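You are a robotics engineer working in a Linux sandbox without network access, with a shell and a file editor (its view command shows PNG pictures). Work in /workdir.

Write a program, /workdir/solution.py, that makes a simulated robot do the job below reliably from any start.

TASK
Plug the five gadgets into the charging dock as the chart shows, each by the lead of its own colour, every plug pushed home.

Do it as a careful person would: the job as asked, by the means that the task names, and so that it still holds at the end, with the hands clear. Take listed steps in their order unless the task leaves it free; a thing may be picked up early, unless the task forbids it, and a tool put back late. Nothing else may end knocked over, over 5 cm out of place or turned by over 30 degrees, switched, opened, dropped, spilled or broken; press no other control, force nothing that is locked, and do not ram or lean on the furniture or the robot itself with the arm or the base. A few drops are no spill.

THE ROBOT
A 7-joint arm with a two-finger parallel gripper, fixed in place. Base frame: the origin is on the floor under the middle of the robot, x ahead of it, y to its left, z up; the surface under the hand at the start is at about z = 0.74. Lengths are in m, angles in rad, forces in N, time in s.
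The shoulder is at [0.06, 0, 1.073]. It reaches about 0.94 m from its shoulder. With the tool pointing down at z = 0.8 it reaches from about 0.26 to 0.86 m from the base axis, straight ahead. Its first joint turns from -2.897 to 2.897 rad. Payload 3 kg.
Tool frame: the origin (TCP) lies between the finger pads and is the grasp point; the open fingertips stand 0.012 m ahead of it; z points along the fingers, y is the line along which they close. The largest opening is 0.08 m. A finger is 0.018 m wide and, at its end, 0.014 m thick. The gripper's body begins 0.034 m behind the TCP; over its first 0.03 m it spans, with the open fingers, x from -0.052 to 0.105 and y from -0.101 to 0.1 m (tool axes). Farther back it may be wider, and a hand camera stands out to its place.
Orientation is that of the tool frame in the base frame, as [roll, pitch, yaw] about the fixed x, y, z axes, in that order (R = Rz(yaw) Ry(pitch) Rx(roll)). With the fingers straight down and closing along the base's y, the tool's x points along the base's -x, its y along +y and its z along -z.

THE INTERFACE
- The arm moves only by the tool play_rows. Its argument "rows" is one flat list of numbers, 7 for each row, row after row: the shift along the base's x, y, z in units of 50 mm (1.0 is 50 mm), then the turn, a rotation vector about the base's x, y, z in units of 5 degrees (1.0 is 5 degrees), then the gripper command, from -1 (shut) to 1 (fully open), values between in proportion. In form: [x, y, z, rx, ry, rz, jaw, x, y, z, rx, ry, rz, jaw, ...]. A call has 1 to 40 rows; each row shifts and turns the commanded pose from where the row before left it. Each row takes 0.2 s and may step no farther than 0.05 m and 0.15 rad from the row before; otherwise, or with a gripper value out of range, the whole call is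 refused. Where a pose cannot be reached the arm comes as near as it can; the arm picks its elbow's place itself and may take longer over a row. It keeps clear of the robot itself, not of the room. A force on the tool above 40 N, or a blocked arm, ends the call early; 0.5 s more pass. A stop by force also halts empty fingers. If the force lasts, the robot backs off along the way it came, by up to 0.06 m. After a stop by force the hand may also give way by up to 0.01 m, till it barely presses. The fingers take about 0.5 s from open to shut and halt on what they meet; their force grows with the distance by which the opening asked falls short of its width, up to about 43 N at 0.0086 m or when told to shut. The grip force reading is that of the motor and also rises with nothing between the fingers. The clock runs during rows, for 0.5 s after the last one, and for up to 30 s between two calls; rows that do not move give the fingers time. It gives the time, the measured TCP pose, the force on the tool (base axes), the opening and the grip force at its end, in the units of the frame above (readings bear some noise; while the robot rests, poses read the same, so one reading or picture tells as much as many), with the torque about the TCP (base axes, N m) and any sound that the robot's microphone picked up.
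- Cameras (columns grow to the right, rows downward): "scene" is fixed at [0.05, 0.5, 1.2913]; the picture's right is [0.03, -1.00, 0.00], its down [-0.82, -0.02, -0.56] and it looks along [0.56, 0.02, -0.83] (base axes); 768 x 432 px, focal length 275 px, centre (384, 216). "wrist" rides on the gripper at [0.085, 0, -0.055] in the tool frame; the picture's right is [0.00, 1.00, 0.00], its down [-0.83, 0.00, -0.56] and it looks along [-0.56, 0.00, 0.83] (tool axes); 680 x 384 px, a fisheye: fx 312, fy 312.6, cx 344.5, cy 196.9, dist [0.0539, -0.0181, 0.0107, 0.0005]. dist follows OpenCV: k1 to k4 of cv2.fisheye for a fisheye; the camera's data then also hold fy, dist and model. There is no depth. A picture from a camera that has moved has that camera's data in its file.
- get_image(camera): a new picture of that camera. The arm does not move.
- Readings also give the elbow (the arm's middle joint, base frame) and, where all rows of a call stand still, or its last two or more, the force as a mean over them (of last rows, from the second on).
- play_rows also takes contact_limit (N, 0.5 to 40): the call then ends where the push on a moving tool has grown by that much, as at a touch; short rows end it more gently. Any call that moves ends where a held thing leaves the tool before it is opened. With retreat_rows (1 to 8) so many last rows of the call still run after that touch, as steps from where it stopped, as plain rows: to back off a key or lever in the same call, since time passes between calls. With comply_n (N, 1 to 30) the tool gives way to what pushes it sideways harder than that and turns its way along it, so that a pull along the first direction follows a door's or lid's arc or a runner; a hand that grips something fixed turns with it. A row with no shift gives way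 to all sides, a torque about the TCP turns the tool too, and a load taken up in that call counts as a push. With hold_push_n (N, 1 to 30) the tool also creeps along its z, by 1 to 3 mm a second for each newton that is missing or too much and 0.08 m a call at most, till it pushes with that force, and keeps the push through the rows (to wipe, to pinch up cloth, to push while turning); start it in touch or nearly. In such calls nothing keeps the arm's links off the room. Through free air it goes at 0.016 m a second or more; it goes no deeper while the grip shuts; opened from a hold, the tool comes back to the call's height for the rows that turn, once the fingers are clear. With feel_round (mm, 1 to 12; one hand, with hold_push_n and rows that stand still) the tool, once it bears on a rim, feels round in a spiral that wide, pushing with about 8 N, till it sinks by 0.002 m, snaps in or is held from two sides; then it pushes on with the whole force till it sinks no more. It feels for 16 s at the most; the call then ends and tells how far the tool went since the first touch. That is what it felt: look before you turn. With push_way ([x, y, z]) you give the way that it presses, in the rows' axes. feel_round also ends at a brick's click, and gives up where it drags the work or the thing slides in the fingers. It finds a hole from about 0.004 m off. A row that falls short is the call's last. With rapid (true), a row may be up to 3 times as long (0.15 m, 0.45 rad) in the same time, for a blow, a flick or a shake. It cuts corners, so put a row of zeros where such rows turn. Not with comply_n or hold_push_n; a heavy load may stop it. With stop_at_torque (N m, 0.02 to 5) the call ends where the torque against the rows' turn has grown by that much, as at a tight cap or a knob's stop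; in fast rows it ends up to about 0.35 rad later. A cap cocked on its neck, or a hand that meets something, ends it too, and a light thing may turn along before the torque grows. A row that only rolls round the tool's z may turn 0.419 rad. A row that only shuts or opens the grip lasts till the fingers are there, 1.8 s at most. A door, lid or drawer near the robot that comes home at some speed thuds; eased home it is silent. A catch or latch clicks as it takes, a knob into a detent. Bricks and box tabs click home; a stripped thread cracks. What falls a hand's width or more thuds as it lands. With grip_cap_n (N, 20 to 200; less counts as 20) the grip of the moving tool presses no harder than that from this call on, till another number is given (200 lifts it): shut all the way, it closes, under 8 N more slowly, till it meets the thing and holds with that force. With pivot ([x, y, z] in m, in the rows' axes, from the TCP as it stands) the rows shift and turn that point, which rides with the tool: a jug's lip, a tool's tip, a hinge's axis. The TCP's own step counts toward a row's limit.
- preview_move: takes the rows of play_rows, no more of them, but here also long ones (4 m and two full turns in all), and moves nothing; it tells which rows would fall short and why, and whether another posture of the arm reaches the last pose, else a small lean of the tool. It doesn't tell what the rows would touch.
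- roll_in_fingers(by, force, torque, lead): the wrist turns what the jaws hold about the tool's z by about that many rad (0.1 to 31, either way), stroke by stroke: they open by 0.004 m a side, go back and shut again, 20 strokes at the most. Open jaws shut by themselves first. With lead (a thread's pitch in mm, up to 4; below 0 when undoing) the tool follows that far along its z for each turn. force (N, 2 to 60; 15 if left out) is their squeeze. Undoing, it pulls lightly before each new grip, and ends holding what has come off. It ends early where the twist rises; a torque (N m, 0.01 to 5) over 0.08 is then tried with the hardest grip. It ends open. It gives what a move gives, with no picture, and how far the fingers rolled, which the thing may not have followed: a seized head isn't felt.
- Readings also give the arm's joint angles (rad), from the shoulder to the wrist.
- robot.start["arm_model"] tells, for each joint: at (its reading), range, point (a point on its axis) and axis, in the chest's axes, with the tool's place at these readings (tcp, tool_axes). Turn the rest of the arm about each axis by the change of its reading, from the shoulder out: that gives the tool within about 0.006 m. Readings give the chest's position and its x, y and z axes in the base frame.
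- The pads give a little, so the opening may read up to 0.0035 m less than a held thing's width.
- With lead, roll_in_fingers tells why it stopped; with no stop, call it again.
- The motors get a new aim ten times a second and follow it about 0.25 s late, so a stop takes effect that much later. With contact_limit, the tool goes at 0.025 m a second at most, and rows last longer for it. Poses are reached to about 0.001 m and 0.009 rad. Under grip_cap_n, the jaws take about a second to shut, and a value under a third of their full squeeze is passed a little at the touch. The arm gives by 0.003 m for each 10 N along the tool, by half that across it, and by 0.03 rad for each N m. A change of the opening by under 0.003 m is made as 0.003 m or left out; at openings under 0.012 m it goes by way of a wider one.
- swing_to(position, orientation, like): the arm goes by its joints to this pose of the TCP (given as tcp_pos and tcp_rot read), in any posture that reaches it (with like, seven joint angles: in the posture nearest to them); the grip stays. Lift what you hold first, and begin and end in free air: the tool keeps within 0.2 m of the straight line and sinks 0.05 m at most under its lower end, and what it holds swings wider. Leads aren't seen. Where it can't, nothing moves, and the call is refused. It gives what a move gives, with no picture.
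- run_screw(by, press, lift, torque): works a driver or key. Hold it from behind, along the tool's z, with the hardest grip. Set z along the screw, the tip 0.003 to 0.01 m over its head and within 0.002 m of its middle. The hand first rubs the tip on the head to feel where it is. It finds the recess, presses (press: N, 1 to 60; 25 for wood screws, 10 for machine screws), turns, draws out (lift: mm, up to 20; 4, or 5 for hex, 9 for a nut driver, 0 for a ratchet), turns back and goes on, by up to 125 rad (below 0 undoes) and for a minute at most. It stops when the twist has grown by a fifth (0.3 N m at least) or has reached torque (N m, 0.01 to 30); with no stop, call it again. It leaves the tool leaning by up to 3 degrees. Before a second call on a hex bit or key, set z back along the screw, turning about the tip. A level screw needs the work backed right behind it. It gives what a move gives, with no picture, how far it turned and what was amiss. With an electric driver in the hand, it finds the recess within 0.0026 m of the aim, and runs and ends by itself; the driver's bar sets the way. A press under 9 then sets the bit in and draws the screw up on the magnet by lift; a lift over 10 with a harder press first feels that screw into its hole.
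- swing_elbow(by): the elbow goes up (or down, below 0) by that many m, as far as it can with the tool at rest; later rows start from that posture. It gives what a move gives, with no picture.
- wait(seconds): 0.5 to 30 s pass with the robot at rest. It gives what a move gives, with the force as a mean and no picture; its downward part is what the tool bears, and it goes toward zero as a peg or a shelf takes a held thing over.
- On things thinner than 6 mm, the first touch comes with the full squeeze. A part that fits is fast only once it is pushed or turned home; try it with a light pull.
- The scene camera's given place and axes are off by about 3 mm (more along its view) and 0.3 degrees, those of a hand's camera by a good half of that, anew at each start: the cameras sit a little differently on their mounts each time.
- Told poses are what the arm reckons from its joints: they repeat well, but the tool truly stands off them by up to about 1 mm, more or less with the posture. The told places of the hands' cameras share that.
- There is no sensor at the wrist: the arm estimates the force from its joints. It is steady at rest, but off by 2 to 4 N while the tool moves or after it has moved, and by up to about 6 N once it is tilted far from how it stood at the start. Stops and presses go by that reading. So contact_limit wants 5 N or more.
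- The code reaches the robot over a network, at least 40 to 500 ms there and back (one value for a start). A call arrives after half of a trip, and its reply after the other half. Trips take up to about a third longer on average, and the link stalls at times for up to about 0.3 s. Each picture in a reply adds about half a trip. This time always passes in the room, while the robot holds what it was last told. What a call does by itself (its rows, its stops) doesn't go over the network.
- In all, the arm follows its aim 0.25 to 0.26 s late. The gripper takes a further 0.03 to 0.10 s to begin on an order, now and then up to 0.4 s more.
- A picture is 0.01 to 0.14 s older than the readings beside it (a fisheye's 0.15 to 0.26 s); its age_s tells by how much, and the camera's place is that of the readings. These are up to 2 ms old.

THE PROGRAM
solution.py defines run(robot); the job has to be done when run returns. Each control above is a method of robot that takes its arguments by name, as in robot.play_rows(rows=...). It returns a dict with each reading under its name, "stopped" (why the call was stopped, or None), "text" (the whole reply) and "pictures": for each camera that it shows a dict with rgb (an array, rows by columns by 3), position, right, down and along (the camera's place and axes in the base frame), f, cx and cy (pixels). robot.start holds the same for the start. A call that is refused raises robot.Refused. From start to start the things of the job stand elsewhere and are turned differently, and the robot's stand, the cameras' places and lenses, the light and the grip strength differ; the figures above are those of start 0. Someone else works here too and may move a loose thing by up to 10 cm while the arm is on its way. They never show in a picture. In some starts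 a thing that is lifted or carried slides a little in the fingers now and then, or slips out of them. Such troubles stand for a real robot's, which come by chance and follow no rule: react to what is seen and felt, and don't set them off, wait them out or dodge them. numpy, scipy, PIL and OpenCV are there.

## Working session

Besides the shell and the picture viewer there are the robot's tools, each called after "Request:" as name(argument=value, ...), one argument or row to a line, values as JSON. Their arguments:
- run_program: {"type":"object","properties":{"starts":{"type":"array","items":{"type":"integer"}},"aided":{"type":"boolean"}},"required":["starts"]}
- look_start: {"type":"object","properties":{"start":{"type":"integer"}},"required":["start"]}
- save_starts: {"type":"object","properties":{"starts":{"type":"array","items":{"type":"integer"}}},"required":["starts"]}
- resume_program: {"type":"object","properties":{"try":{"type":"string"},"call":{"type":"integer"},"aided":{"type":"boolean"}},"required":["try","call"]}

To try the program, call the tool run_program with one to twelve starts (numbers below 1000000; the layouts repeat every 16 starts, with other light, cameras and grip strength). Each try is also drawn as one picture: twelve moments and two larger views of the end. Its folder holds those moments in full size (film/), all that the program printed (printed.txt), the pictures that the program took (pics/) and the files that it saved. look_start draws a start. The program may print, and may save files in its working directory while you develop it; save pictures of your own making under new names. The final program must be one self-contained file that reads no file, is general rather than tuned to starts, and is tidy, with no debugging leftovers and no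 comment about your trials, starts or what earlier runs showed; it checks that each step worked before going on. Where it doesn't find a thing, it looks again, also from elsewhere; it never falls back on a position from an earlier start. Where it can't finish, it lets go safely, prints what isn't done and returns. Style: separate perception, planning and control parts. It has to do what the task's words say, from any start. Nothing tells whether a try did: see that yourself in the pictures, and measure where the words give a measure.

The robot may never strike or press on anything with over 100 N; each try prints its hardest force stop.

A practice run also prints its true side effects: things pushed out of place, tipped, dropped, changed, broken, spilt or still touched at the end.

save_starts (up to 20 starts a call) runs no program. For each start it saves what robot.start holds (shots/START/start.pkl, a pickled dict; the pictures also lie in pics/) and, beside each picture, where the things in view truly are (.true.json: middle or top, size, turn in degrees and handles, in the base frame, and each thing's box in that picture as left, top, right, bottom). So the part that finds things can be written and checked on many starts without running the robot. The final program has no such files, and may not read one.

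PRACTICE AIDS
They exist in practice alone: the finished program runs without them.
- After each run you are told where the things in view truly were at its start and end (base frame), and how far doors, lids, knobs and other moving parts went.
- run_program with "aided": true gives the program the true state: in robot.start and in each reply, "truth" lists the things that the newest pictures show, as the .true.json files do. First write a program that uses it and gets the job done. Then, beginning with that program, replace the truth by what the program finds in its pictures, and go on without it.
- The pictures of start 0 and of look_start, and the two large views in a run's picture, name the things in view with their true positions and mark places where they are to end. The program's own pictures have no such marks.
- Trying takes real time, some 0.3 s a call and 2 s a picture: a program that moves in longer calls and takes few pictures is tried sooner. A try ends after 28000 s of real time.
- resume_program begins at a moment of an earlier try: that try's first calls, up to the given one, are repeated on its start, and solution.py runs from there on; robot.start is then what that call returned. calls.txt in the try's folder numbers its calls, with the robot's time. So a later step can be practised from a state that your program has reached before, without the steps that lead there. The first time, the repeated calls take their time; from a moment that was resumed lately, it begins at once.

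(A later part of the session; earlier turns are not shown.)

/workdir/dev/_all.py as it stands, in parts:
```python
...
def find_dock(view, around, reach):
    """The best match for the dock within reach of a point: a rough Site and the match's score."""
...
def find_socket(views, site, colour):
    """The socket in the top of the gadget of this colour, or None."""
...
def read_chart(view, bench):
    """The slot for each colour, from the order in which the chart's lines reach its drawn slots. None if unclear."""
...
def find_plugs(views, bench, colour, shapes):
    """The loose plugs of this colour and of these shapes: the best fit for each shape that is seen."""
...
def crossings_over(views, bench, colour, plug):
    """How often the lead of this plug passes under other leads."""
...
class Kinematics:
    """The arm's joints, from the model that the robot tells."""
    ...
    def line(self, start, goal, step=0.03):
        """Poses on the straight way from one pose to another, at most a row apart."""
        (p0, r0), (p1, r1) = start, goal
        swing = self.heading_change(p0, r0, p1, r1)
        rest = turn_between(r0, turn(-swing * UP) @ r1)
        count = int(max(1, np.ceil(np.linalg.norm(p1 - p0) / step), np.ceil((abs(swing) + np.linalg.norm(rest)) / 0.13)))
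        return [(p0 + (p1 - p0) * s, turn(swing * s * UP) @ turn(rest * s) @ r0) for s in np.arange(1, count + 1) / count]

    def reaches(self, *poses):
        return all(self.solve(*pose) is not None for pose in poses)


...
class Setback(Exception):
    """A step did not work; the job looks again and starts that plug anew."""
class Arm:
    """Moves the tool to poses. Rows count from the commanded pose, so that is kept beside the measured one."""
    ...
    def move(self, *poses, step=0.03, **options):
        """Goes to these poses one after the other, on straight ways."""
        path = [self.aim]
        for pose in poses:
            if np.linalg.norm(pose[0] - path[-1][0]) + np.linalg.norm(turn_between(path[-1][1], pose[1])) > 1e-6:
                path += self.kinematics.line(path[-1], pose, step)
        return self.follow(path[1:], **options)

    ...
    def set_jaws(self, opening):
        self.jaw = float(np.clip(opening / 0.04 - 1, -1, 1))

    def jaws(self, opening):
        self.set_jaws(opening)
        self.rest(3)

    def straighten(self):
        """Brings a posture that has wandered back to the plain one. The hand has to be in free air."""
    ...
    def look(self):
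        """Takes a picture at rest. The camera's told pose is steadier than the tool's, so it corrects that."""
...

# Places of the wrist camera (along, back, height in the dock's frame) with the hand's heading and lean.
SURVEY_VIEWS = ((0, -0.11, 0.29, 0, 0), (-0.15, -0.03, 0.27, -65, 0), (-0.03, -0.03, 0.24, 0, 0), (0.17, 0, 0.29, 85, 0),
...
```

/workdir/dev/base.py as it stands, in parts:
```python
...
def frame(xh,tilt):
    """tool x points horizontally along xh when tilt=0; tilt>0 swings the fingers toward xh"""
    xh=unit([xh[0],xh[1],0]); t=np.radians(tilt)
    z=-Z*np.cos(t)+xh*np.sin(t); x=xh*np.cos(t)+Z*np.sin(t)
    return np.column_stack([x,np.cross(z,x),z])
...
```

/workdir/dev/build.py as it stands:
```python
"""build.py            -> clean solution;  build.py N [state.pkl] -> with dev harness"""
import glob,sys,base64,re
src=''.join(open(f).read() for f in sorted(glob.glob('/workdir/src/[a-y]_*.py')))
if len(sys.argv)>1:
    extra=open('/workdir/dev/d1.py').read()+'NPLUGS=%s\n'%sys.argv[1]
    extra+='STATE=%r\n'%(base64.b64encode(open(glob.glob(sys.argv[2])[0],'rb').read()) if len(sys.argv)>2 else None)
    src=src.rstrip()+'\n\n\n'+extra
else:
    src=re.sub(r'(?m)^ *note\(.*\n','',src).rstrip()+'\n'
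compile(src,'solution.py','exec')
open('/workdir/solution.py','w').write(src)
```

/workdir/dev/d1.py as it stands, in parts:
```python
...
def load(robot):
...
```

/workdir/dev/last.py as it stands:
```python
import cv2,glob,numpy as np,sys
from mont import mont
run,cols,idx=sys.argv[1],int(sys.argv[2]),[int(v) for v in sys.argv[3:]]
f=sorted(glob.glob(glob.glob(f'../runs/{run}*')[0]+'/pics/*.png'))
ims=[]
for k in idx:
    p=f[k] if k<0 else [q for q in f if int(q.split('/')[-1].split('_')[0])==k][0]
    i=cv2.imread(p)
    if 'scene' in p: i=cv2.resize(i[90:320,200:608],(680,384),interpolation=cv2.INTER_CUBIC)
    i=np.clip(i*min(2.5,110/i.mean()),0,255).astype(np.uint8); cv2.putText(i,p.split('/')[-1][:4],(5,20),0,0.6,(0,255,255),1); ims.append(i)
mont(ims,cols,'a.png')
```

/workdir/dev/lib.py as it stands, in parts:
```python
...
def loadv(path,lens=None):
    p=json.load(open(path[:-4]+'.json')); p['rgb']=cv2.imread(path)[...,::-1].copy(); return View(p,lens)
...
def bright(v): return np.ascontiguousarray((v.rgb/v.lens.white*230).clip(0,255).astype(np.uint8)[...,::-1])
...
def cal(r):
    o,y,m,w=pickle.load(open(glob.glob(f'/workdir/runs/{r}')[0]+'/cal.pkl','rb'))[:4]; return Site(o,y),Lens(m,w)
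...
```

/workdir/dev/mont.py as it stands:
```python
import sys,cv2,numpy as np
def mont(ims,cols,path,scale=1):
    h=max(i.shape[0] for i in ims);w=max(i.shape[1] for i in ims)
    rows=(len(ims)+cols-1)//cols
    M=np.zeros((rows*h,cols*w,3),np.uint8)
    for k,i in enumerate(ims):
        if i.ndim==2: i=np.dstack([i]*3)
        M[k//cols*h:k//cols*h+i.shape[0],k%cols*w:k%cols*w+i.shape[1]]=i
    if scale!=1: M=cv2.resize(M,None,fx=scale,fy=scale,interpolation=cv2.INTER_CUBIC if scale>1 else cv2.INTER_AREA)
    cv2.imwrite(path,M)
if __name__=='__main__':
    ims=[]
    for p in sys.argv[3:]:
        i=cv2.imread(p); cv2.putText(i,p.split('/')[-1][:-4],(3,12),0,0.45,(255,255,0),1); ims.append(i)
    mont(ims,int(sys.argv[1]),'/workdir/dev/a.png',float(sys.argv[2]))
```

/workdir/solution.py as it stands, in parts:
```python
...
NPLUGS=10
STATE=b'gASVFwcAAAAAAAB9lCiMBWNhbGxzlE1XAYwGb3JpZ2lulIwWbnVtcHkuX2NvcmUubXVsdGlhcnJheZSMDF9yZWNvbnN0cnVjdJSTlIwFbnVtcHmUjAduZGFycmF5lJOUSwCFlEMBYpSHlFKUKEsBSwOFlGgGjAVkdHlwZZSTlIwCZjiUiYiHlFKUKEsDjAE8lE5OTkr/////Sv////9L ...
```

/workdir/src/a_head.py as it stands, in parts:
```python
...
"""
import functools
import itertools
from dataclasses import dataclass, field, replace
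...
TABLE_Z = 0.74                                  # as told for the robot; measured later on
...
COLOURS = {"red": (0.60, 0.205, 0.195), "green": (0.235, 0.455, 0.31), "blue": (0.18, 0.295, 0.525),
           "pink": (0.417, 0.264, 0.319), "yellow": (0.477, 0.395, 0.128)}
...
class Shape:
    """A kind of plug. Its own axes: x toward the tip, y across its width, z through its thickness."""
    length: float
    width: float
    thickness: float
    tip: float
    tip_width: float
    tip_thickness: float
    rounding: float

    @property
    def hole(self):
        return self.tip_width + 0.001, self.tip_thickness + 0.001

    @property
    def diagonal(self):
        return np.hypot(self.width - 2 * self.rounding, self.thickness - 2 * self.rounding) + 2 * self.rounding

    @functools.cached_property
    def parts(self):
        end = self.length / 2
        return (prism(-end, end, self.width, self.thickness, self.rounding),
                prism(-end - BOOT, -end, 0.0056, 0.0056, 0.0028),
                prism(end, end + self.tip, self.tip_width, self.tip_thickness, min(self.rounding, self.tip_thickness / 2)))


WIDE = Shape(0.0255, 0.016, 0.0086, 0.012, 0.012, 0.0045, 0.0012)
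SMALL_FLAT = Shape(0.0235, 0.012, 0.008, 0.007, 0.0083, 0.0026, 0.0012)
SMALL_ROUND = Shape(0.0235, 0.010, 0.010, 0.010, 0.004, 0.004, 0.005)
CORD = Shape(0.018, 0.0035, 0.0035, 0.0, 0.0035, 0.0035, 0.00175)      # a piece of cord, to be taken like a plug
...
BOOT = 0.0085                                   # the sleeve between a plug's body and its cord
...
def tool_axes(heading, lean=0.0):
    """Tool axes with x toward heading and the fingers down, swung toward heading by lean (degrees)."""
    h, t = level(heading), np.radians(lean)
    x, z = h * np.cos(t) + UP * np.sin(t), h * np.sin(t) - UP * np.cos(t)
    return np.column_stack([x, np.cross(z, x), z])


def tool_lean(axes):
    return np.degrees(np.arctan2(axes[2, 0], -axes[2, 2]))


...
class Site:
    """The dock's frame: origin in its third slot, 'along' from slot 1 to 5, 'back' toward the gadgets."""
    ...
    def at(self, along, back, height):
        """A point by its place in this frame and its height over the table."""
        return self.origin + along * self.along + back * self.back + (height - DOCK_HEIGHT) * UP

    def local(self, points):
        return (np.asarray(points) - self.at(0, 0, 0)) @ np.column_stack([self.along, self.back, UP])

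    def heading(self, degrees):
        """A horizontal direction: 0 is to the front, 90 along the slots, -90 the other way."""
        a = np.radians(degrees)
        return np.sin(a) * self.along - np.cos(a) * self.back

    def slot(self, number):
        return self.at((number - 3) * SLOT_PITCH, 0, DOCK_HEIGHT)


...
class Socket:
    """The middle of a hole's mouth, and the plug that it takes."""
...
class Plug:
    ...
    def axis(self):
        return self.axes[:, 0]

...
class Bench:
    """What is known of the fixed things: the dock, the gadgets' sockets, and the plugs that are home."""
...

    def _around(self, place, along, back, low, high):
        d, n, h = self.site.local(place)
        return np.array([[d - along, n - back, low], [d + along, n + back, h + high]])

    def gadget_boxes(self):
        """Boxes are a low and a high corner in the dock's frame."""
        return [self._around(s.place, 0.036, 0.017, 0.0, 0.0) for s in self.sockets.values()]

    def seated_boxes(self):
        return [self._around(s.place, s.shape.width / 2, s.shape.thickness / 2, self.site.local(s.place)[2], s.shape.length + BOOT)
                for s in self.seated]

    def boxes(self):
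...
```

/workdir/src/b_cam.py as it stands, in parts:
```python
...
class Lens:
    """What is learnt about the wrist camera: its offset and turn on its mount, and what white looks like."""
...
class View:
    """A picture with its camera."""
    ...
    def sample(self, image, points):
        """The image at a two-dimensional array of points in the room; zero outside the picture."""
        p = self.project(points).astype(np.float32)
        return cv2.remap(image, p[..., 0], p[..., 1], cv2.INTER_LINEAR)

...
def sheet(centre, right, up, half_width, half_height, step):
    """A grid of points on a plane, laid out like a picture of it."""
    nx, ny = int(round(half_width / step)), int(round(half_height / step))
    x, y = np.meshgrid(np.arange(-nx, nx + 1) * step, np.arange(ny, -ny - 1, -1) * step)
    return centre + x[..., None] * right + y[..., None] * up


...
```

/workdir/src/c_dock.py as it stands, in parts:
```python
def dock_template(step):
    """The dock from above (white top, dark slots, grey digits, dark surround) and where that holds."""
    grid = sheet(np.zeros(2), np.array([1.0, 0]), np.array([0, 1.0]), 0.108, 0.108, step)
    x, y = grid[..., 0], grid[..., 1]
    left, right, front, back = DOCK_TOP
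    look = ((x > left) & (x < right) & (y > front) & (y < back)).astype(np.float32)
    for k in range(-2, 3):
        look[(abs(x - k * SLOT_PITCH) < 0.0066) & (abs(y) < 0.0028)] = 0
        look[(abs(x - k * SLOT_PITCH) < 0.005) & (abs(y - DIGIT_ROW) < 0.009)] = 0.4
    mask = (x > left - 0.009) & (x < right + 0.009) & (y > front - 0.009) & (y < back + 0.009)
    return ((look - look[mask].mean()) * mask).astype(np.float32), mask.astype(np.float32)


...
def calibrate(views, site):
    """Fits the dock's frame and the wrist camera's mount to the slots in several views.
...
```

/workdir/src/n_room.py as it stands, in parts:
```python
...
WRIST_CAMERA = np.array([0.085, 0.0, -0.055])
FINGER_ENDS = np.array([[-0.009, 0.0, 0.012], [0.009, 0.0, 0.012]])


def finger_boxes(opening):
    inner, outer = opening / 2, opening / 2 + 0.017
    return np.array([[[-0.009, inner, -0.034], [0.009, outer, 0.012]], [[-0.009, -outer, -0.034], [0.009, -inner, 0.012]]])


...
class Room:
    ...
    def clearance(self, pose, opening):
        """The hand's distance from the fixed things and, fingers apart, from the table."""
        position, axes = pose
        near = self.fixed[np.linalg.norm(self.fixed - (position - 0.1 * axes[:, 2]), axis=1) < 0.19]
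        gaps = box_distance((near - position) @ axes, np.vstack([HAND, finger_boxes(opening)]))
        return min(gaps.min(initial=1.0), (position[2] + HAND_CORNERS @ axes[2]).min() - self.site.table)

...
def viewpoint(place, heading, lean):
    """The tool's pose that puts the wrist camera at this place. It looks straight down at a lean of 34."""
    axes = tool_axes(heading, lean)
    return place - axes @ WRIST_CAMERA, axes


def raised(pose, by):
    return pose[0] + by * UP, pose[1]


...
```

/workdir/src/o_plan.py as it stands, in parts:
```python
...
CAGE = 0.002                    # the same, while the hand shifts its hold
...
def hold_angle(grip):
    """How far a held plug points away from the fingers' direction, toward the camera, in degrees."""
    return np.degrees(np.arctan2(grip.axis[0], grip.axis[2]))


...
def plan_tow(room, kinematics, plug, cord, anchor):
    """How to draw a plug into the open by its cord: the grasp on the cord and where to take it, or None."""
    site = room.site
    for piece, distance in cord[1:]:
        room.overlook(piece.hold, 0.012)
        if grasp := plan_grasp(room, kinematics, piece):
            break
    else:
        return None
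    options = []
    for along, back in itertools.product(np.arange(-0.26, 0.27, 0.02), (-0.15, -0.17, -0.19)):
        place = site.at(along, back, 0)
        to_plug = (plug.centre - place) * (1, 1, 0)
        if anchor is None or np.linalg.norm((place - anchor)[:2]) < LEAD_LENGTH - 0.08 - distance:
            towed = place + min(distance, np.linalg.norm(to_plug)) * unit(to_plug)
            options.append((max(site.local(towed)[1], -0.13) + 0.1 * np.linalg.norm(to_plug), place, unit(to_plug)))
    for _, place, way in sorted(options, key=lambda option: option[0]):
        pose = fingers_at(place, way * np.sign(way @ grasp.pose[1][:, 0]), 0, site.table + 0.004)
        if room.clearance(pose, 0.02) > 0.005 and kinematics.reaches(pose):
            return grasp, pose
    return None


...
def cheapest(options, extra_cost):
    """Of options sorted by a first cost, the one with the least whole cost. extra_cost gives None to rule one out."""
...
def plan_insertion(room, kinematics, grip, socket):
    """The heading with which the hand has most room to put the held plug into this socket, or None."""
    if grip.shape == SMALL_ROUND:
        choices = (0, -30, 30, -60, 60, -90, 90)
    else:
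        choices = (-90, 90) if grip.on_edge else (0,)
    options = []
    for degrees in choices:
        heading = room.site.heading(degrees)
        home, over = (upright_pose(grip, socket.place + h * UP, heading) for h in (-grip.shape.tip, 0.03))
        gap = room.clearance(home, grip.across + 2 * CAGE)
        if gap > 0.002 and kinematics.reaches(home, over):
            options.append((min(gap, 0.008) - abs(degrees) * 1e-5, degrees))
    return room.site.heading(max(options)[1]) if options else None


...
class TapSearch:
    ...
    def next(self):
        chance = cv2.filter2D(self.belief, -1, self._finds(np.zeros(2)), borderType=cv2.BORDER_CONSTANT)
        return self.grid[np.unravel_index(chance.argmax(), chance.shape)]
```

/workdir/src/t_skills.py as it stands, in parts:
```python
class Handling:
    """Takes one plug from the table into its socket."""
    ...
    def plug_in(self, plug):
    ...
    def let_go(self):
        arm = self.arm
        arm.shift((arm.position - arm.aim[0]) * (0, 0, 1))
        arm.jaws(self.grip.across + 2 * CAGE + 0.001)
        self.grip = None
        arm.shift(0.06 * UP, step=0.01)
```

View /workdir/runs/034_start0/film.png

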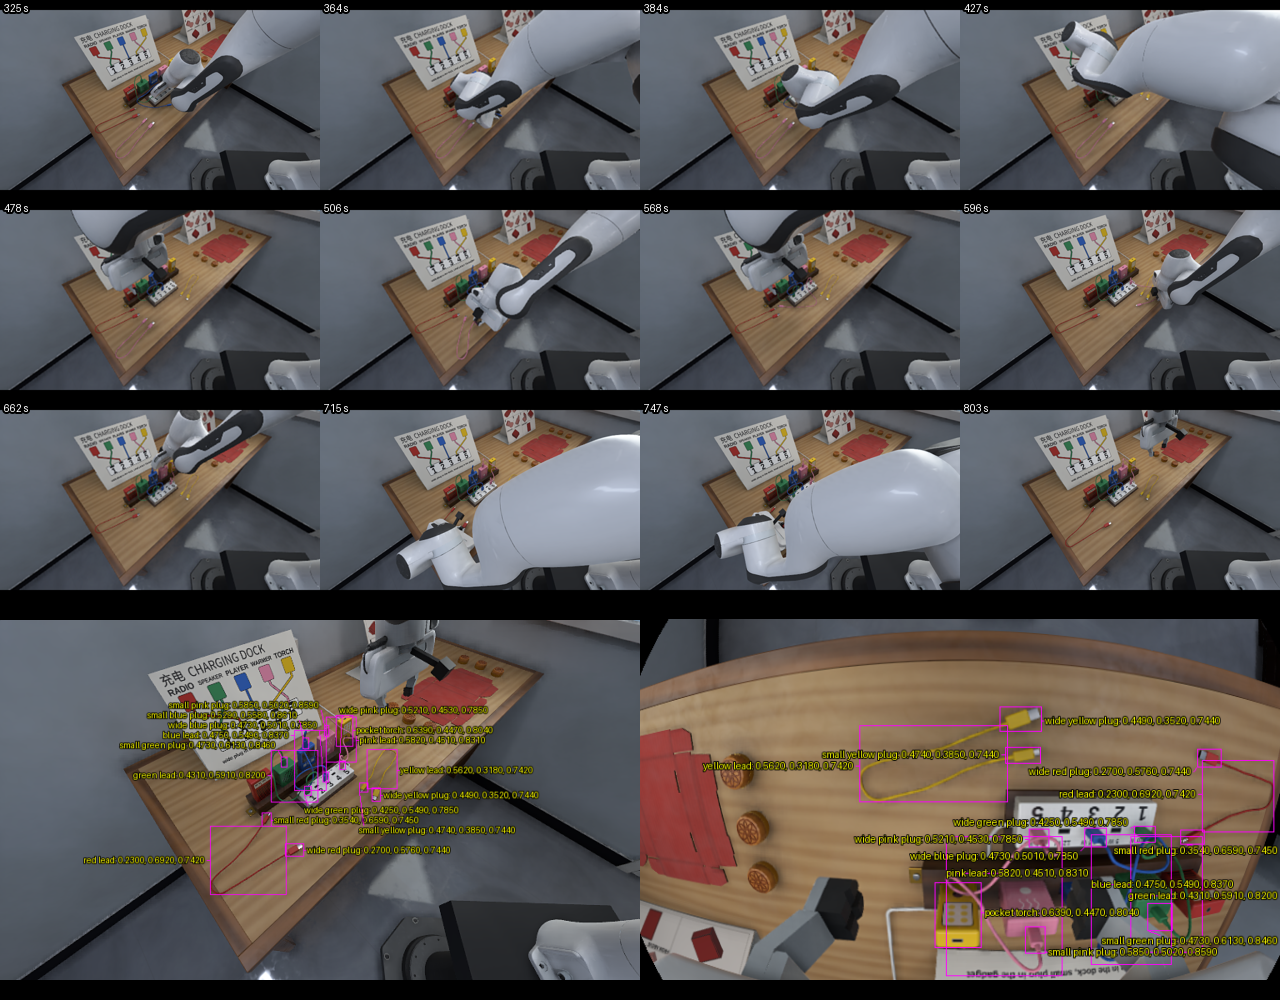

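```bash
cd /workdir/dev; python3 last.py 034 2 459 462 474 476; sed -n '/^46[0-9]/,/^47[6]/p' ../runs/034*/calls.txt | cut -c1-200 | head -30
```

```text
460 766.2 s play_rows
461 766.4 s get_image
462 775.4 s play_rows
463 776.2 s play_rows
464 776.4 s get_image
465 778.2 s play_rows
466 780.2 s play_rows
467 781.7 s play_rows
468 782.5 s play_rows
469 782.7 s get_image
470 783.0 s get_image
471 783.3 s get_image
472 784.8 s play_rows
473 787.8 s play_rows
474 789.3 s play_rows
475 790.9 s play_rows
476 793.0 s play_rows
```

View /workdir/dev/a.png

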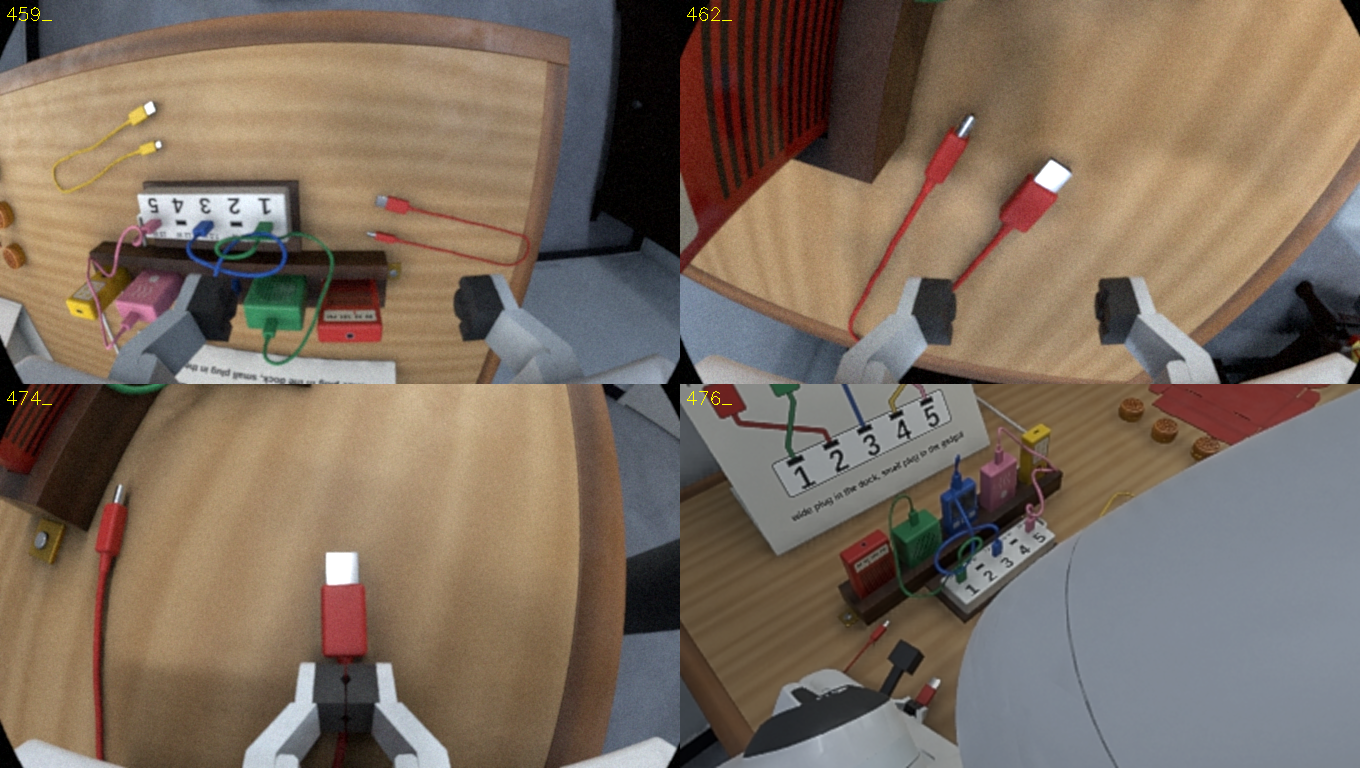

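```bash
cd /workdir/dev; cat > t14.py <<'E'
from lib import *
site,lens=cal('034*')
v=loadv(glob.glob('../runs/034*/pics/474_wrist.png')[0],lens)
st=pickle.load(open('../runs/034_start0/state%s.pkl'%sorted(int(p.split('state')[-1][:-4]) for p in glob.glob('../runs/034*/state*'))[-1],'rb'))
c0,c1=st['camera']; axes=v.told_axes.T@c1; pos=v.told_place-axes@c0
g=sheet(pos+axes@[0.009,0,-0.012],axes[:,1],axes[:,2],0.05,0.03,0.0001)
im=v.sample(bright(v),g)
for k in range(0,1001,50): cv2.line(im,(k,0),(k,600),(0,255,0) if k%100==0 else (0,120,0),1)
for k in range(0,601,50): cv2.line(im,(0,k),(1000,k),(0,120,0),1); cv2.putText(im,'%d'%(18-k/10),(2,k),0,0.5,(0,255,255))
cv2.imwrite('a.png',im)
E
python3 t14.py
```

```text
(no output)
```

View /workdir/dev/a.png

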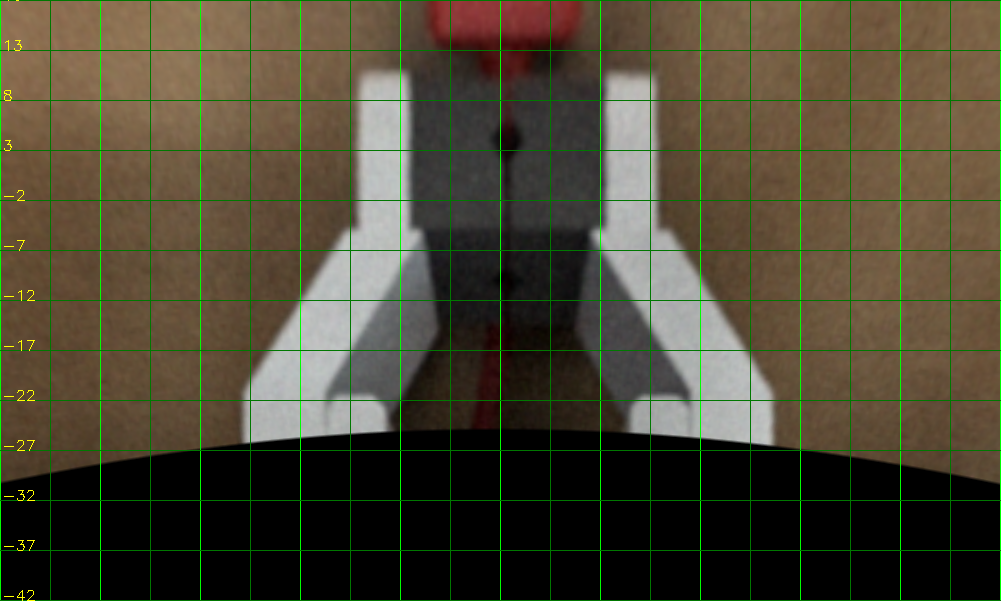

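```bash
cd /workdir/dev; cat > t15.py <<'E'
from lib import *
import time
for k in range(16):
    s=pickle.load(open(f'/workdir/shots/{k}/start.pkl','rb'))
    r=[find_dock(View(p),(0.45,0.25),0.45) for p in s['pictures'].values()]
    print(k,[(np.round(a.origin[:2],3).tolist(),round(np.degrees(a.yaw)),round(b,2)) for a,b in r], np.round(s['tcp_pos'],2))
E
python3 t15.py; cat ../runs/02[0-5]*/printed.txt 2>/dev/null | head -20; for r in ../runs/0{0,1,2}*; do echo -n "$(basename $r):$(ls $r/pics 2>/dev/null| grep -c png) "; done
```

```text
0 [([0.476, 0.498], -44, 0.74), ([0.47, 0.5], -44, 0.78)] [0.4  0.39 1.02]
1 [([0.366, 0.548], -46, 0.62), ([0.368, 0.534], -46, 0.67)] [0.09 0.44 1.01]
2 [([0.402, 0.58], -46, 0.65), ([0.402, 0.566], -44, 0.65)] [-0.04  0.42  1.01]
3 [([0.476, 0.57], -44, 0.82), ([0.734, 0.7], -150, 0.53)] [0.19 0.35 0.99]
4 [([0.36, 0.538], -46, 0.72), ([0.366, 0.534], -44, 0.7)] [0.06 0.48 1.01]
5 [([0.476, 0.568], -46, 0.84), ([0.47, 0.57], -44, 0.72)] [0.44 0.25 1.06]
6 [([0.364, 0.54], -46, 0.71), ([0.368, 0.536], -44, 0.68)] [-0.01  0.38  1.06]
7 [([0.502, 0.466], -46, 0.7), ([0.502, 0.462], -44, 0.73)] [0.02 0.47 1.05]
8 [([0.512, 0.466], -44, 0.81), ([0.51, 0.462], -44, 0.66)] [0.15 0.38 1.08]
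9 [([0.506, 0.538], -46, 0.73), ([0.508, 0.536], -46, 0.73)] [0.28 0.42 1.03]
10 [([0.37, 0.468], -44, 0.81), ([0.366, 0.468], -44, 0.68)] [0.37 0.08 1.07]
11 [([0.372, 0.532], -44, 0.83), ([0.364, 0.532], -44, 0.67)] [0.01 0.41 1.03]
12 [([0.472, 0.574], -46, 0.65), ([0.478, 0.57], -44, 0.66)] [-0.05  0.4   1.03]
13 [([0.476, 0.362], -46, 0.81), ([0.468, 0.362], -44, 0.71)] [0.13 0.4  1.09]
14 [([0.37, 0.462], -44, 0.8), ([0.368, 0.464], -46, 0.77)] [0.39 0.41 1.07]
15 [([0.652, -0.092], -89, 0.65), ([0.634, -0.078], -89, 0.7)] [0.45 0.29 0.99]
[(Site(origin=array([0.476 , 0.498 , 0.7736]), yaw=np.float64(-0.767944870877505)), 0.7399207353591919), (Site(origin=array([0.47  , 0.5   , 0.7736]), yaw=np.float64(-0.7766715171374766)), 0.7782019376754761)]
[ 0.822  0.236  0.072  1.883 -0.023  1.025  0.108]
[ 0.822  0.236  0.072  1.883 -0.023  1.025  0.108] time: 11.0
tcp_pos: [0.4457, 0.4753, 1.0245]
tcp_rot: [-3.138, -0.002, -2.346]
wrist_force: [-0.3, -0.1, 0.5]
ft_torque: [0.23, 0.06, -0.04]
gripper_width: 0.0799
grasp_force: 0.1
joint angles: [0.822, 0.236, 0.072, 1.883, -0.023, 1.025, 0.108]
elbow: [0.1601, 0.117, 1.3607]
joints allow a turn about the tool's z of: [1.92, -3.84]
chest position: [0.0, -0.0, 1.0732]
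chest axes: [[1.0, 0.0, 0.0], [0.0, 1.0, 0.0], [0.0, 0.0, 1.0]]
Traceback (most recent call last):
  File "solution.py", line 499, in run
002_start0:17 003_start0:20 004_start0:5 005_start0:10 006_start0:4 007_start16:8 008_start0:2 009_start0:2 010_start0:8 011_start10:2 012_start10:2 013_start0:13 014_start0:14 015_start0:12 016_start0:12 017_start0:13 018_start0:2 019_start0:9 020_start0:3 020_start1:3 020_start10:3 020_start11:3 020_start2:3 020_start3:3 020_start4:3 020_start5:3 020_start6:3 020_start7:3 020_start8:3 020_start9:3 021_start0:9 021_start13:9 021_start4:9 021_start5:9 022_start10:9 022_start11:9 022_start15:9 022_start3:9 022_start8:9 022_start9:9 023_start0:14 024_start0:15 025_start0:16 026_start0:19 027_start0:18 028_start0:2 029_start0:2 
```

```bash
cd /workdir; cat > src/u_job.py <<'E'
# ======================================================================================================
# The job
# ======================================================================================================

# Places of the wrist camera (along, back, height in the dock's frame) with the hand's heading and lean.
SURVEY_VIEWS = ((-0.15, -0.03, 0.27, -65, 0), (-0.03, -0.03, 0.24, 0, 0), (0.17, 0, 0.29, 85, 0), (0, -0.07, 0.26, 0, -28))
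SPARE_SURVEY_VIEWS = ((0.1, -0.05, 0.25, 10, -10), (-0.08, -0.1, 0.26, -10, -25), (0.04, -0.12, 0.3, 0, -30), (-0.1, 0, 0.3, -30, 0))
TABLE_VIEWS = ((0.15, -0.135, 0.33, 0, 15), (-0.15, -0.135, 0.33, 0, 15))
SPARE_TABLE_VIEWS = ((-0.28, -0.04, 0.33, -40, 20), (0, -0.05, 0.33, 0, 20), (0.28, -0.04, 0.33, 40, 20))
CHECK_VIEWS = ((-0.09, -0.15, 0.2, 0, -22), (0.09, -0.15, 0.2, 0, -22))
LOOKOUTS = ((0.4, 0.4, 1.08), (0.5, 0.0, 1.08), (0.4, -0.35, 1.08))         # TCP places from which to look for the dock
TRIES = 7                                                                   # for each plug


class Job:
    """Finds out where things are, then puts in one plug after the other."""

    def __init__(self, robot):
        self.robot, self.arm = robot, Arm(robot)
        self.bench = self.chart = None
        self.tries = collections.Counter()

    def do(self):
        try:
            self.survey()
            self.plug_in_all()
        except Setback as setback:
            print("Stopped:", setback)
        self.stand_clear()
        self.report()

    # -- looking --------------------------------------------------------------------------------------

    def look_from(self, site, along, back, height, heading, lean):
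        arm = self.arm
        goal = viewpoint(site.at(along, back, height), site.heading(heading), lean)
        arm.move(raised(arm.aim, max(0.0, site.table + 0.24 - arm.aim[0][2])))
        arm.set_jaws(0.08)
        arm.move(raised(goal, max(0.0, site.table + 0.24 - goal[0][2])), goal)
        return arm.look()

    def sightings(self):
        """Pictures in which to seek the dock: those of the start, and then new ones from elsewhere."""
        arm = self.arm
        yield [View(picture) for picture in self.robot.start["pictures"].values()]
        for place in np.array(LOOKOUTS):
            arm.move(raised(arm.aim, max(0.0, place[2] - arm.aim[0][2])), (place, tool_axes(-place)))
            yield [arm.look(), View(self.robot.get_image(camera="scene")["pictures"]["scene"])]

    def go_to_the_dock(self):
        """Ends over the dock: its rough site and a view of it."""
        arm = self.arm
        for views in self.sightings():
            site, score = max((find_dock(view, (0.45, 0.2), 0.5) for view in views), key=lambda found: found[1])
            position, axes = viewpoint(site.at(0, -0.11, 0.29), site.heading(0), 0)
            if score < DOCK_MATCH or not arm.kinematics.reaches((position, axes)):
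                continue
            arm.move(raised(arm.aim, max(0.0, position[2] + 0.04 - arm.position[2])))
            arm.move((np.array([position[0], position[1], arm.aim[0][2]]), axes))
            arm.straighten()
            view = self.look_from(site, 0, -0.11, 0.29, 0, 0)
            site, score = find_dock(view, site.origin, 0.1)
            note("dock", site.origin, score)
            if score > DOCK_MATCH:
                return site, view
        raise Setback("the dock was not found")

    def survey(self):
        """Finds the dock, the gadgets' sockets and what the chart says."""
        site, view = self.go_to_the_dock()
        views = [view] + [self.look_from(site, *place) for place in SURVEY_VIEWS[:-1]]
        for place in SURVEY_VIEWS[-1:] + SPARE_SURVEY_VIEWS:
            views.append(self.look_from(site, *place))
            site, self.arm.lens, agreeing = calibrate(views, site)
            sockets = {colour: find_socket(views, site, colour) for colour in COLOURS}
            self.bench = Bench(site, {colour: socket for colour, socket in sockets.items() if socket})
            self.chart = next(filter(None, (read_chart(view, self.bench) for view in views[4:])), None)
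            note("survey", agreeing, self.chart, {c: s and np.round(site.local(s.place) * 1000, 1).tolist() for c, s in sockets.items()})
            if agreeing >= 12 and self.chart and all(sockets.values()):
                return
        if agreeing < 6 or not self.chart:
            raise Setback("the dock's slots or the chart could not be made out")

    def look_over(self, places):
        """Views from these places, beginning at the nearer end."""
        site = self.bench.site
        places = min(places, places[::-1], key=lambda way: np.linalg.norm(site.at(*way[0][:3]) - self.arm.position))
        views = [self.look_from(site, *places[0])]
        self.arm.straighten()
        return views + [self.look_from(site, *place) for place in places[1:]]

    # -- choosing -------------------------------------------------------------------------------------

    def ends(self, colour):
        """The two sockets that the lead of this colour has to join."""
        return Socket(self.bench.site.slot(self.chart[colour]), WIDE), self.bench.sockets[colour]

    def open_ends(self, colour):
        return [socket for socket in self.ends(colour) if not self.bench.is_taken(socket)]

    def leads_to_do(self):
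        """The leads still worth trying; low gadgets come first, so that the hand has room at them."""
        colours = sorted(self.bench.sockets, key=lambda colour: self.bench.sockets[colour].place[2])
        return [colour for colour in colours if self.open_ends(colour) and self.tries[colour] < TRIES]

    def next_plug(self, views):
        """The loose plug of a lead that is half done, else one of a lead that lies on top: its colour and pose, or None."""
        def extra_cost(budget, colour, shape):
            if colour not in found:
                found[colour] = find_plugs(views, self.bench, colour, [end.shape for end in self.open_ends(colour)])
            plug = found[colour].get(shape)
            if plug is None:
                return None
            return crossings_over(views, self.bench, colour, plug) if len(self.open_ends(colour)) == 2 else 0

        found, options = {}, []
        for rank, colour in enumerate(self.leads_to_do()):
            ends = self.open_ends(colour)
            for k, end in enumerate(ends):
                options.append((0.7 * self.tries[colour] + len(ends) + 0.01 * rank + k * (3 - self.tries[colour]), colour, end.shape))
        best = cheapest(sorted(options, key=lambda option: option[0]), extra_cost)
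        return best and (best[0], found[best[0]][best[1]])

    # -- doing ----------------------------------------------------------------------------------------

    def plug_in_next(self):
        views = self.look_over(TABLE_VIEWS)
        choice = self.next_plug(views)
        if choice is None:
            views += self.look_over(SPARE_TABLE_VIEWS)
            choice = self.next_plug(views)
        if choice is None:
            self.tries.update(self.leads_to_do() * 3)
            return
        colour, plug = choice
        note("next", colour, plug)
        socket, other = self.ends(colour)[::1 if plug.shape == WIDE else -1]
        anchor = other.place if self.bench.is_taken(other) else None
        try:
            Handling(self.arm, self.bench, views, colour, socket, anchor).plug_in(plug)
        except Setback:
            self.tries[colour] += 1
        else:
            self.bench.seated.append(socket)
            self.tries[colour] = 0

    def plug_in_all(self):
        while self.leads_to_do():
            self.plug_in_next()
        self.look_over(CHECK_VIEWS)

    def stand_clear(self):
        arm = self.arm
        arm.move(raised(arm.aim, max(0.0, TABLE_Z + 0.27 - arm.aim[0][2])))

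    def report(self):
        for colour in COLOURS:
            if not self.chart or colour not in self.bench.sockets:
                print(f"Not done: the {colour} lead, as its sockets were not found.")
                continue
            for end in self.open_ends(colour):
                print(f"Not done: the {'wide' if end.shape == WIDE else 'small'} {colour} plug is not in its socket.")


def run(robot):
    Job(robot).do()
E
python3 - <<'E'
import re
def sub(f,a,b,n=1):
    s=open(f).read(); assert s.count(a)>=1,(f,a); open(f,'w').write(s.replace(a,b) if n==0 else s.replace(a,b,n))
sub('src/a_head.py','import functools\n','import collections\nimport functools\n')
sub('src/a_head.py','''    def _around(self, place, along, back, low, high):
        d, n, h = self.site.local(place)
        return np.array([[d - along, n - back, low], [d + along, n + back, h + high]])

    def gadget_boxes(self):
        """Boxes are a low and a high corner in the dock's frame."""
        return [self._around(s.place, 0.036, 0.017, 0.0, 0.0) for s in self.sockets.values()]

    def seated_boxes(self):
        return [self._around(s.place, s.shape.width / 2, s.shape.thickness / 2, self.site.local(s.place)[2], s.shape.length + BOOT)
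                for s in self.seated]
''','''    def is_taken(self, socket):
        return any(np.linalg.norm(socket.place - seated.place) < 0.005 for seated in self.seated)

    def _box(self, socket, along, back, low, high):
        """A box is a low and a high corner in the dock's frame."""
        return self.site.local(socket.place) + np.array([[-along, -back, low], [along, back, high]])

    def gadget_boxes(self):
        return [self._box(s, 0.036, 0.017, self.site.table - s.place[2], 0.0) for s in self.sockets.values()]

    def seated_boxes(self):
        bodies = [self._box(s, s.shape.width / 2, s.shape.thickness / 2, 0.0, s.shape.length) for s in self.seated]
        return bodies + [self._box(s, 0.0028, 0.0028, s.shape.length, s.shape.length + BOOT) for s in self.seated]
''')
sub('src/c_dock.py','def dock_template','DOCK_MATCH = 0.57\n\n\ndef dock_template')
sub('src/n_room.py','''    inner, outer = opening / 2, opening / 2 + 0.017
    return np.array([[[-0.009, inner, -0.034], [0.009, outer, 0.012]], [[-0.009, -outer, -0.034], [0.009, -inner, 0.012]]])
''','''    """Both fingers, each in three pieces, for they grow thicker toward the palm."""
    return np.array([np.sort([[-0.009, side * opening / 2, back], [0.009, side * (opening / 2 + thickness), front]], axis=0)
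                     for back, front, thickness in FINGER for side in (1, -1)])
''')
sub('src/n_room.py','FINGER_ENDS =','FINGER = ((-0.005, 0.012, 0.0146), (-0.013, -0.005, 0.021), (-0.034, -0.013, 0.0265))       # from, to, thickness\nFINGER_ENDS =')
sub('src/n_room.py','def finger_boxes','@functools.cache\ndef finger_boxes')
sub('src/o_plan.py','''        gap = room.clearance(home, grip.across + 2 * CAGE)
        if gap > 0.002 and''','''        gap = room.clearance(home, grip.across + 0.002)
        if gap > 0.002 and''')
sub('src/t_skills.py','arm.jaws(self.grip.across + 2 * CAGE + 0.001)','arm.jaws(self.grip.across + 0.003)')
sub('src/o_plan.py','''max(site.local(towed)[1], -0.13) + 0.1 * np.linalg.norm(to_plug)''','''max(site.local(towed)[1], -0.12) + 0.15 * np.linalg.norm(to_plug)''')
E
cat > dev/d1.py <<'E'
import pickle,base64,traceback
np.set_printoptions(precision=1,suppress=True,linewidth=200)
DEV={'calls':0,'job':None,'truth':None,'log':open('log.txt','w'),'pic':0}
def _f(a):
    j=DEV['job']
    if isinstance(a,Plug):
        k=('W' if a.shape==WIDE else 'r' if a.shape==SMALL_ROUND else 'c' if a.shape==CORD else 's')+('E' if a.on_edge else '')
        if np.linalg.norm(a.centre)<0.1: return '%s a=%.1f yaw=%.1f hold%s tip%s m%.2f'%(k,hold_angle(a),np.degrees(a.axis[1]),a.hold*1000,a.tip*1000,a.misfit)
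        s=j.bench.site; return '%s %s hd%.0f p%.0f m%.2f'%(k,s.local(a.centre)*1000,np.degrees(np.arctan2(a.axis@s.along,-a.axis@s.back)),np.degrees(a.axis[2]),a.misfit)
    if isinstance(a,np.ndarray): return str(a*1000 if np.abs(a).max()<0.2 else a)
    if isinstance(a,(float,np.floating)): return '%.1fmm'%(a*1000) if abs(a)<0.05 else '%.2f'%a
    return str(a)
def note(*a):
    DEV['log'].write('[%d t%.0f p%d] '%(DEV['calls'],DEV.get('t',0),DEV['pic'])+' '.join(_f(x) for x in a)+'\n'); DEV['log'].flush()
class Spy:
    def __init__(s,r): s.r=r; s.start=r.start; s.Refused=r.Refused
    def __getattr__(s,n):
        def f(**k):
            o=getattr(s.r,n)(**k); DEV['calls']+=1; DEV['t']=o.get('time',DEV.get('t',0)); DEV['pic']+=n=='get_image'
            if n=='get_image' and o.get('truth') and DEV.get('h') and DEV['h'].grip is not None:
                h=DEV['h']; nm=('wide ' if h.grip.shape==WIDE else 'small ')+h.colour+' plug'
                for t in o['truth']:
                    if t['name']==nm: note('   truth hold~',(np.array(t['centre'])-h.arm.position)@h.arm.axes,'tilt',t['tilt'],'lean',tool_lean(h.arm.axes),'foot',t['foot_top_z'])
            if o.get('stopped') and not (k.get('contact_limit',99)<8): note('STOP',o['stopped'][:100],o['wrist_force'])
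            if 'out of reach' in (o.get('text') or ''): note('SHORT',[l for l in o['text'].split('\n') if 'reach' in l],o['joint angles'])
            if 'thud' in (o.get('text') or ''): note('THUD')
            return o
        return f
_hi=Handling.__init__
def _h(s,*a): _hi(s,*a); DEV['h']=s
Handling.__init__=_h
_g=Handling.give_up
def _gu(s):
    r=s.arm.robot; r.get_image(camera='wrist'); r.get_image(camera='scene'); _g(s)
Handling.give_up=_gu
def save(job):
    pickle.dump((job.bench.site.origin,job.bench.site.yaw,job.arm.lens.mount,job.arm.lens.white),open('cal.pkl','wb'))
    pickle.dump(dict(calls=DEV['calls'],origin=job.bench.site.origin,yaw=job.bench.site.yaw,mount=job.arm.lens.mount,white=job.arm.lens.white,chart=job.chart,camera=job.arm.camera,
      sockets={c:(s.place,s.shape==SMALL_ROUND) for c,s in job.bench.sockets.items()},seated=[(s.place,s.shape==WIDE,s.shape==SMALL_ROUND) for s in job.bench.seated],model=job.arm.kinematics.__dict__),open('state%d.pkl'%DEV['calls'],'wb'))
def load(robot):
    st=pickle.loads(base64.b64decode(STATE)); DEV['calls']=st['calls']
    Kinematics.__init__=lambda s,start: s.__dict__.update(st['model'])
    robot.start=robot.wait(seconds=0.5); robot.start['pictures']=robot.get_image(camera='wrist')['pictures']; job=DEV['job']=Job(robot)
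    job.arm.camera=st.get('camera',job.arm.camera)
    job.arm.lens=Lens(st['mount'],st['white']); job.chart=st['chart']; job.arm.set_jaws(job.arm.opening)
    job.bench=Bench(Site(st['origin'],st['yaw']),{c:Socket(p,SMALL_ROUND if r else SMALL_FLAT) for c,(p,r) in st['sockets'].items()},
        [Socket(p,WIDE if w else SMALL_ROUND if r else SMALL_FLAT) for p,w,r in st['seated']])
    job.survey=lambda:None
    return job
_pn=Job.plug_in_next
def _p(job):
    save(job); DEV['n']=DEV.get('n',0)+1
    if DEV['n']>NPLUGS: raise Setback('dev limit')
    _pn(job)
Job.plug_in_next=_p
def run(robot):
    robot=Spy(robot)
    job=DEV['job']=load(robot) if STATE else Job(robot)
    try: job.do()
    except Exception:
        note(traceback.format_exc()); print('CRASH',traceback.format_exc()[-300:])
    if job.bench: save(job); print('seated',len(job.bench.seated),'attempts',DEV.get('n'))
E
cd dev; python3 build.py 8 '../runs/034*/state43*.pkl'; ls ../runs/034*/
```

```text
cal.pkl
calls.txt
film
film.png
log.txt
pics
printed.txt
solution.py
state345.pkl
state361.pkl
state406.pkl
state432.pkl
state454.pkl
state476.pkl
```

Request:
resume_program(
  try="034_start0",
  call=432,
)

```text
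start 0: the program ran to its end; ended at 1051 s after 195 calls; force stops 0; side effects: none; picture: runs/035_start0/film.png
truly, at the start (base frame, m): red lead middle [0.278, 0.75, 0.742]; wide red plug middle [0.317, 0.641, 0.744], turned 37.0 degrees; small red plug middle [0.354, 0.662, 0.745], turned -69.0 degrees; green lead middle [0.581, 0.187, 0.742]; wide green plug middle [0.497, 0.266, 0.744], turned -110.0 degrees; small green plug middle [0.532, 0.29, 0.744], turned 124.0 degrees; blue lead middle [0.259, 0.536, 0.743]; wide blue plug middle [0.318, 0.437, 0.744], turned 20.0 degrees; small blue plug middle [0.348, 0.467, 0.744], turned -56.0 degrees; pink lead middle [0.187, 0.64, 0.742]; wide pink plug middle [0.267, 0.556, 0.744], turned -26.0 degrees; small pink plug middle [0.291, 0.591, 0.744], turned -36.0 degrees; yellow lead middle [0.561, 0.315, 0.742]; wide yellow plug middle [0.45, 0.351, 0.744], turned 142.0 degrees; small yellow plug middle [0.474, 0.385, 0.744], turned 143.0 degrees; music player middle [0.529, 0.557, 0.798], turned -45.0 degrees
truly, at the end (base frame, m): red lead middle [0.236, 0.712, 0.742]; wide red plug middle [0.255, 0.59, 0.744], turned 113.0 degrees; small red plug middle [0.352, 0.66, 0.745], turned -28.0 degrees; green lead middle [0.431, 0.591, 0.82]; wide green plug middle [0.425, 0.549, 0.785], turned 43.0 degrees; small green plug middle [0.473, 0.613, 0.846], turned -132.0 degrees; blue lead middle [0.475, 0.549, 0.837]; wide blue plug middle [0.473, 0.501, 0.785], turned 46.0 degrees; small blue plug middle [0.529, 0.558, 0.861], turned 45.0 degrees; pink lead middle [0.582, 0.451, 0.831]; wide pink plug middle [0.521, 0.453, 0.785], turned 47.0 degrees; small pink plug middle [0.585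, 0.502, 0.859], turned 44.0 degrees; yellow lead middle [0.467, 0.297, 0.744]; wide yellow plug middle [0.366, 0.369, 0.749], turned -48.0 degrees; small yellow plug middle [0.463, 0.416, 0.744], turned 92.0 degrees; pocket radio middle [0.419, 0.667, 0.8], turned -45.0 degrees
Stopped: dev limit
Not done: the wide red plug is not in its socket.
Not done: the small red plug is not in its socket.
Not done: the wide yellow plug is not in its socket.
Not done: the small yellow plug is not in its socket.
seated 6 attempts 9
```

```bash
cd /workdir/dev; cat > lg <<'E'
#!/bin/bash
grep -v -e stroked -e "\] push" /workdir/runs/$1*/log.txt
E
chmod +x lg; ./lg 035
```

```text
[441 t731 p3] next red W [-204.4  -88.4    4.1] hd89 p-1 m0.07
[444 t741 p4] over W [-204.3  -88.4    3.7] hd89 p-2 m0.04 True 45.92 25.3mm
[447 t747 p4] shut W a=44.0 yaw=-0.1 hold[-6.4  0.  10. ] tip[17.  -0.  34.3] m0.00 14.9mm 43.60
[449 t748 p5] along -0.8mm
[449 t748 p5] grip W a=44.0 yaw=-0.1 hold[-5.9  0.7 10.6] tip[17.6  0.7 34.9] m0.00
[449 t748 p5] SETBACK the hand has no room at the socket
[463 t768 p9] next yellow W [  91.3 -121.5    4.3] hd-69 p-0 m0.07
[466 t780 p10] over W [  90.6 -121.4    3.1] hd-69 p-2 m0.06 False 0.08 25.3mm
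[469 t785 p10] shut W a=89.9 yaw=-0.0 hold[-0.1  0.  10.1] tip[33.7  0.  10.2] m0.00 14.9mm 43.10
[475 t798 p10] shut W a=44.1 yaw=-0.1 hold[-7.6  0.   9.9] tip[15.9 -0.  34.1] m0.00 14.9mm 42.80
[477 t799 p11] along -1.6mm
[477 t799 p11] grip W a=44.1 yaw=-0.1 hold[-6.5  0.3 11. ] tip[17.   0.2 35.3] m0.00
[479 t806 p11] touch -1.4mm
[491 t820 p12] pivoted W a=25.2 yaw=-0.1 hold[-6.9  0.5  9.3] tip[ 7.5  0.5 39.8] m0.00 14.9mm [-0.2 -0.6 -1.4  0.5]
[491 t820 p12] SETBACK the hand has no room at the socket
[505 t837 p16] next red W [-199.  -129.8    4.2] hd78 p-0 m0.06
[508 t847 p17] over W [-199.1 -129.6    3.7] hd78 p-0 m0.04 True 46.09 25.3mm
[511 t852 p17] shut W a=43.9 yaw=0.0 hold[-5.9 -0.  10.9] tip[17.5  0.  35.3] m0.00 14.9mm 42.60
[513 t853 p18] along -0.2mm
[513 t853 p18] grip W a=43.9 yaw=0.0 hold[-5.8  0.7 11.1] tip[17.6  0.7 35.4] m0.00
[513 t853 p18] SETBACK the hand has no room at the socket
[527 t872 p22] next yellow W [ 117.9 -151.3    4.3] hd-80 p-0 m0.07
[530 t884 p23] over W [ 116.9 -151.2    7.4] hd-79 p-0 m0.05 True 46.02 25.3mm
[533 t889 p23] shut W a=43.9 yaw=-0.0 hold[-7.   0.  11.5] tip[16.4 -0.  35.8] m0.00 14.9mm 42.80
[535 t890 p24] along -0.6mm
[535 t890 p24] grip W a=43.9 yaw=-0.0 hold[-6.6  0.7 11.9] tip[16.8  0.7 36.2] m0.00
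[535 t890 p24] SETBACK the hand has no room at the socket
[549 t910 p28] next red W [-197.9  -91.7    4.2] hd78 p-0 m0.04
[552 t921 p29] over W [-198.3  -90.8    3.5] hd78 p-0 m0.03 True 46.14 25.3mm
[555 t927 p29] shut W a=43.8 yaw=-0.1 hold[-5.4  0.  10.1] tip[18.  -0.1 34.5] m0.00 14.9mm 42.90
[557 t927 p30] along -0.6mm
[557 t927 p30] grip W a=43.8 yaw=-0.1 hold[-5.   0.7 10.6] tip[18.4  0.6 34.9] m0.00
[557 t927 p30] SETBACK the hand has no room at the socket
[571 t947 p34] next yellow W [  62.5 -152.2    4.4] hd-85 p0 m0.08
[574 t959 p35] over W [  62.  -151.6    6.6] hd-85 p-1 m0.05 True 46.07 25.3mm
[577 t964 p35] shut W a=43.9 yaw=0.1 hold[-7.  -0.  11.1] tip[16.4  0.1 35.4] m0.00 14.9mm 43.10
[579 t965 p36] along -0.8mm
[579 t965 p36] grip W a=43.9 yaw=0.1 hold[-6.4  0.7 11.7] tip[17.   0.8 36. ] m0.00
[579 t965 p36] SETBACK the hand has no room at the socket
[593 t986 p40] next red W [-217.4 -129.6    4.2] hd72 p1 m0.15
[596 t995 p41] over W [-217.6 -129.9    4.1] hd69 p-1 m0.03 True 45.77 25.3mm
[599 t1001 p41] shut W a=44.2 yaw=-0.3 hold[-6.5  0.  11.3] tip[17.  -0.1 35.4] m0.00 14.9mm 43.20
[601 t1001 p42] along -0.7mm
[601 t1001 p42] grip W a=44.2 yaw=-0.3 hold[-6.   0.7 11.8] tip[17.5  0.6 36. ] m0.00
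[601 t1001 p42] SETBACK the hand has no room at the socket
[615 t1021 p46] next red r [-198.9   25.2    4.9] hd104 p-0 m0.04
[618 t1031 p47] over r [-200.9   24.1    6.1] hd106 p-2 m0.12 False -19.98 32.8mm
[621 t1040 p48] over r [-198.9   25.9    4.9] hd105 p-1 m0.09 True 46.01 18.0mm
[621 t1040 p48] tow [-0.2  0.   0. ] [-0.2 -0.2  0. ] 20
[622 t1046 p48] SHORT ['out of reach, approached as far as the arm can: row 10 (row 10: the arm is stretched; short by 0.002 m and 0.105 rad)'] [1.325, 1.25, 0.005, 0.518, -0.496, 1.833, -0.84]
[622 t1046 p48] SETBACK the hand did not get over the plug
[626 t1050 p50] SHORT ['out of reach, approached as far as the arm can: row 6 (row 6: the arm is stretched; short by 0.011 m and 0.0 rad)'] [1.37, 1.253, -0.171, 0.401, -0.351, 1.923, -0.915]
[627 t1051 p50] SHORT ['out of reach, approached as far as the arm can: row 2 (row 2: the arm is stretched; short by 0.021 m and 0.0 rad)'] [1.374, 1.222, -0.176, 0.408, -0.353, 1.943, -0.927]
```

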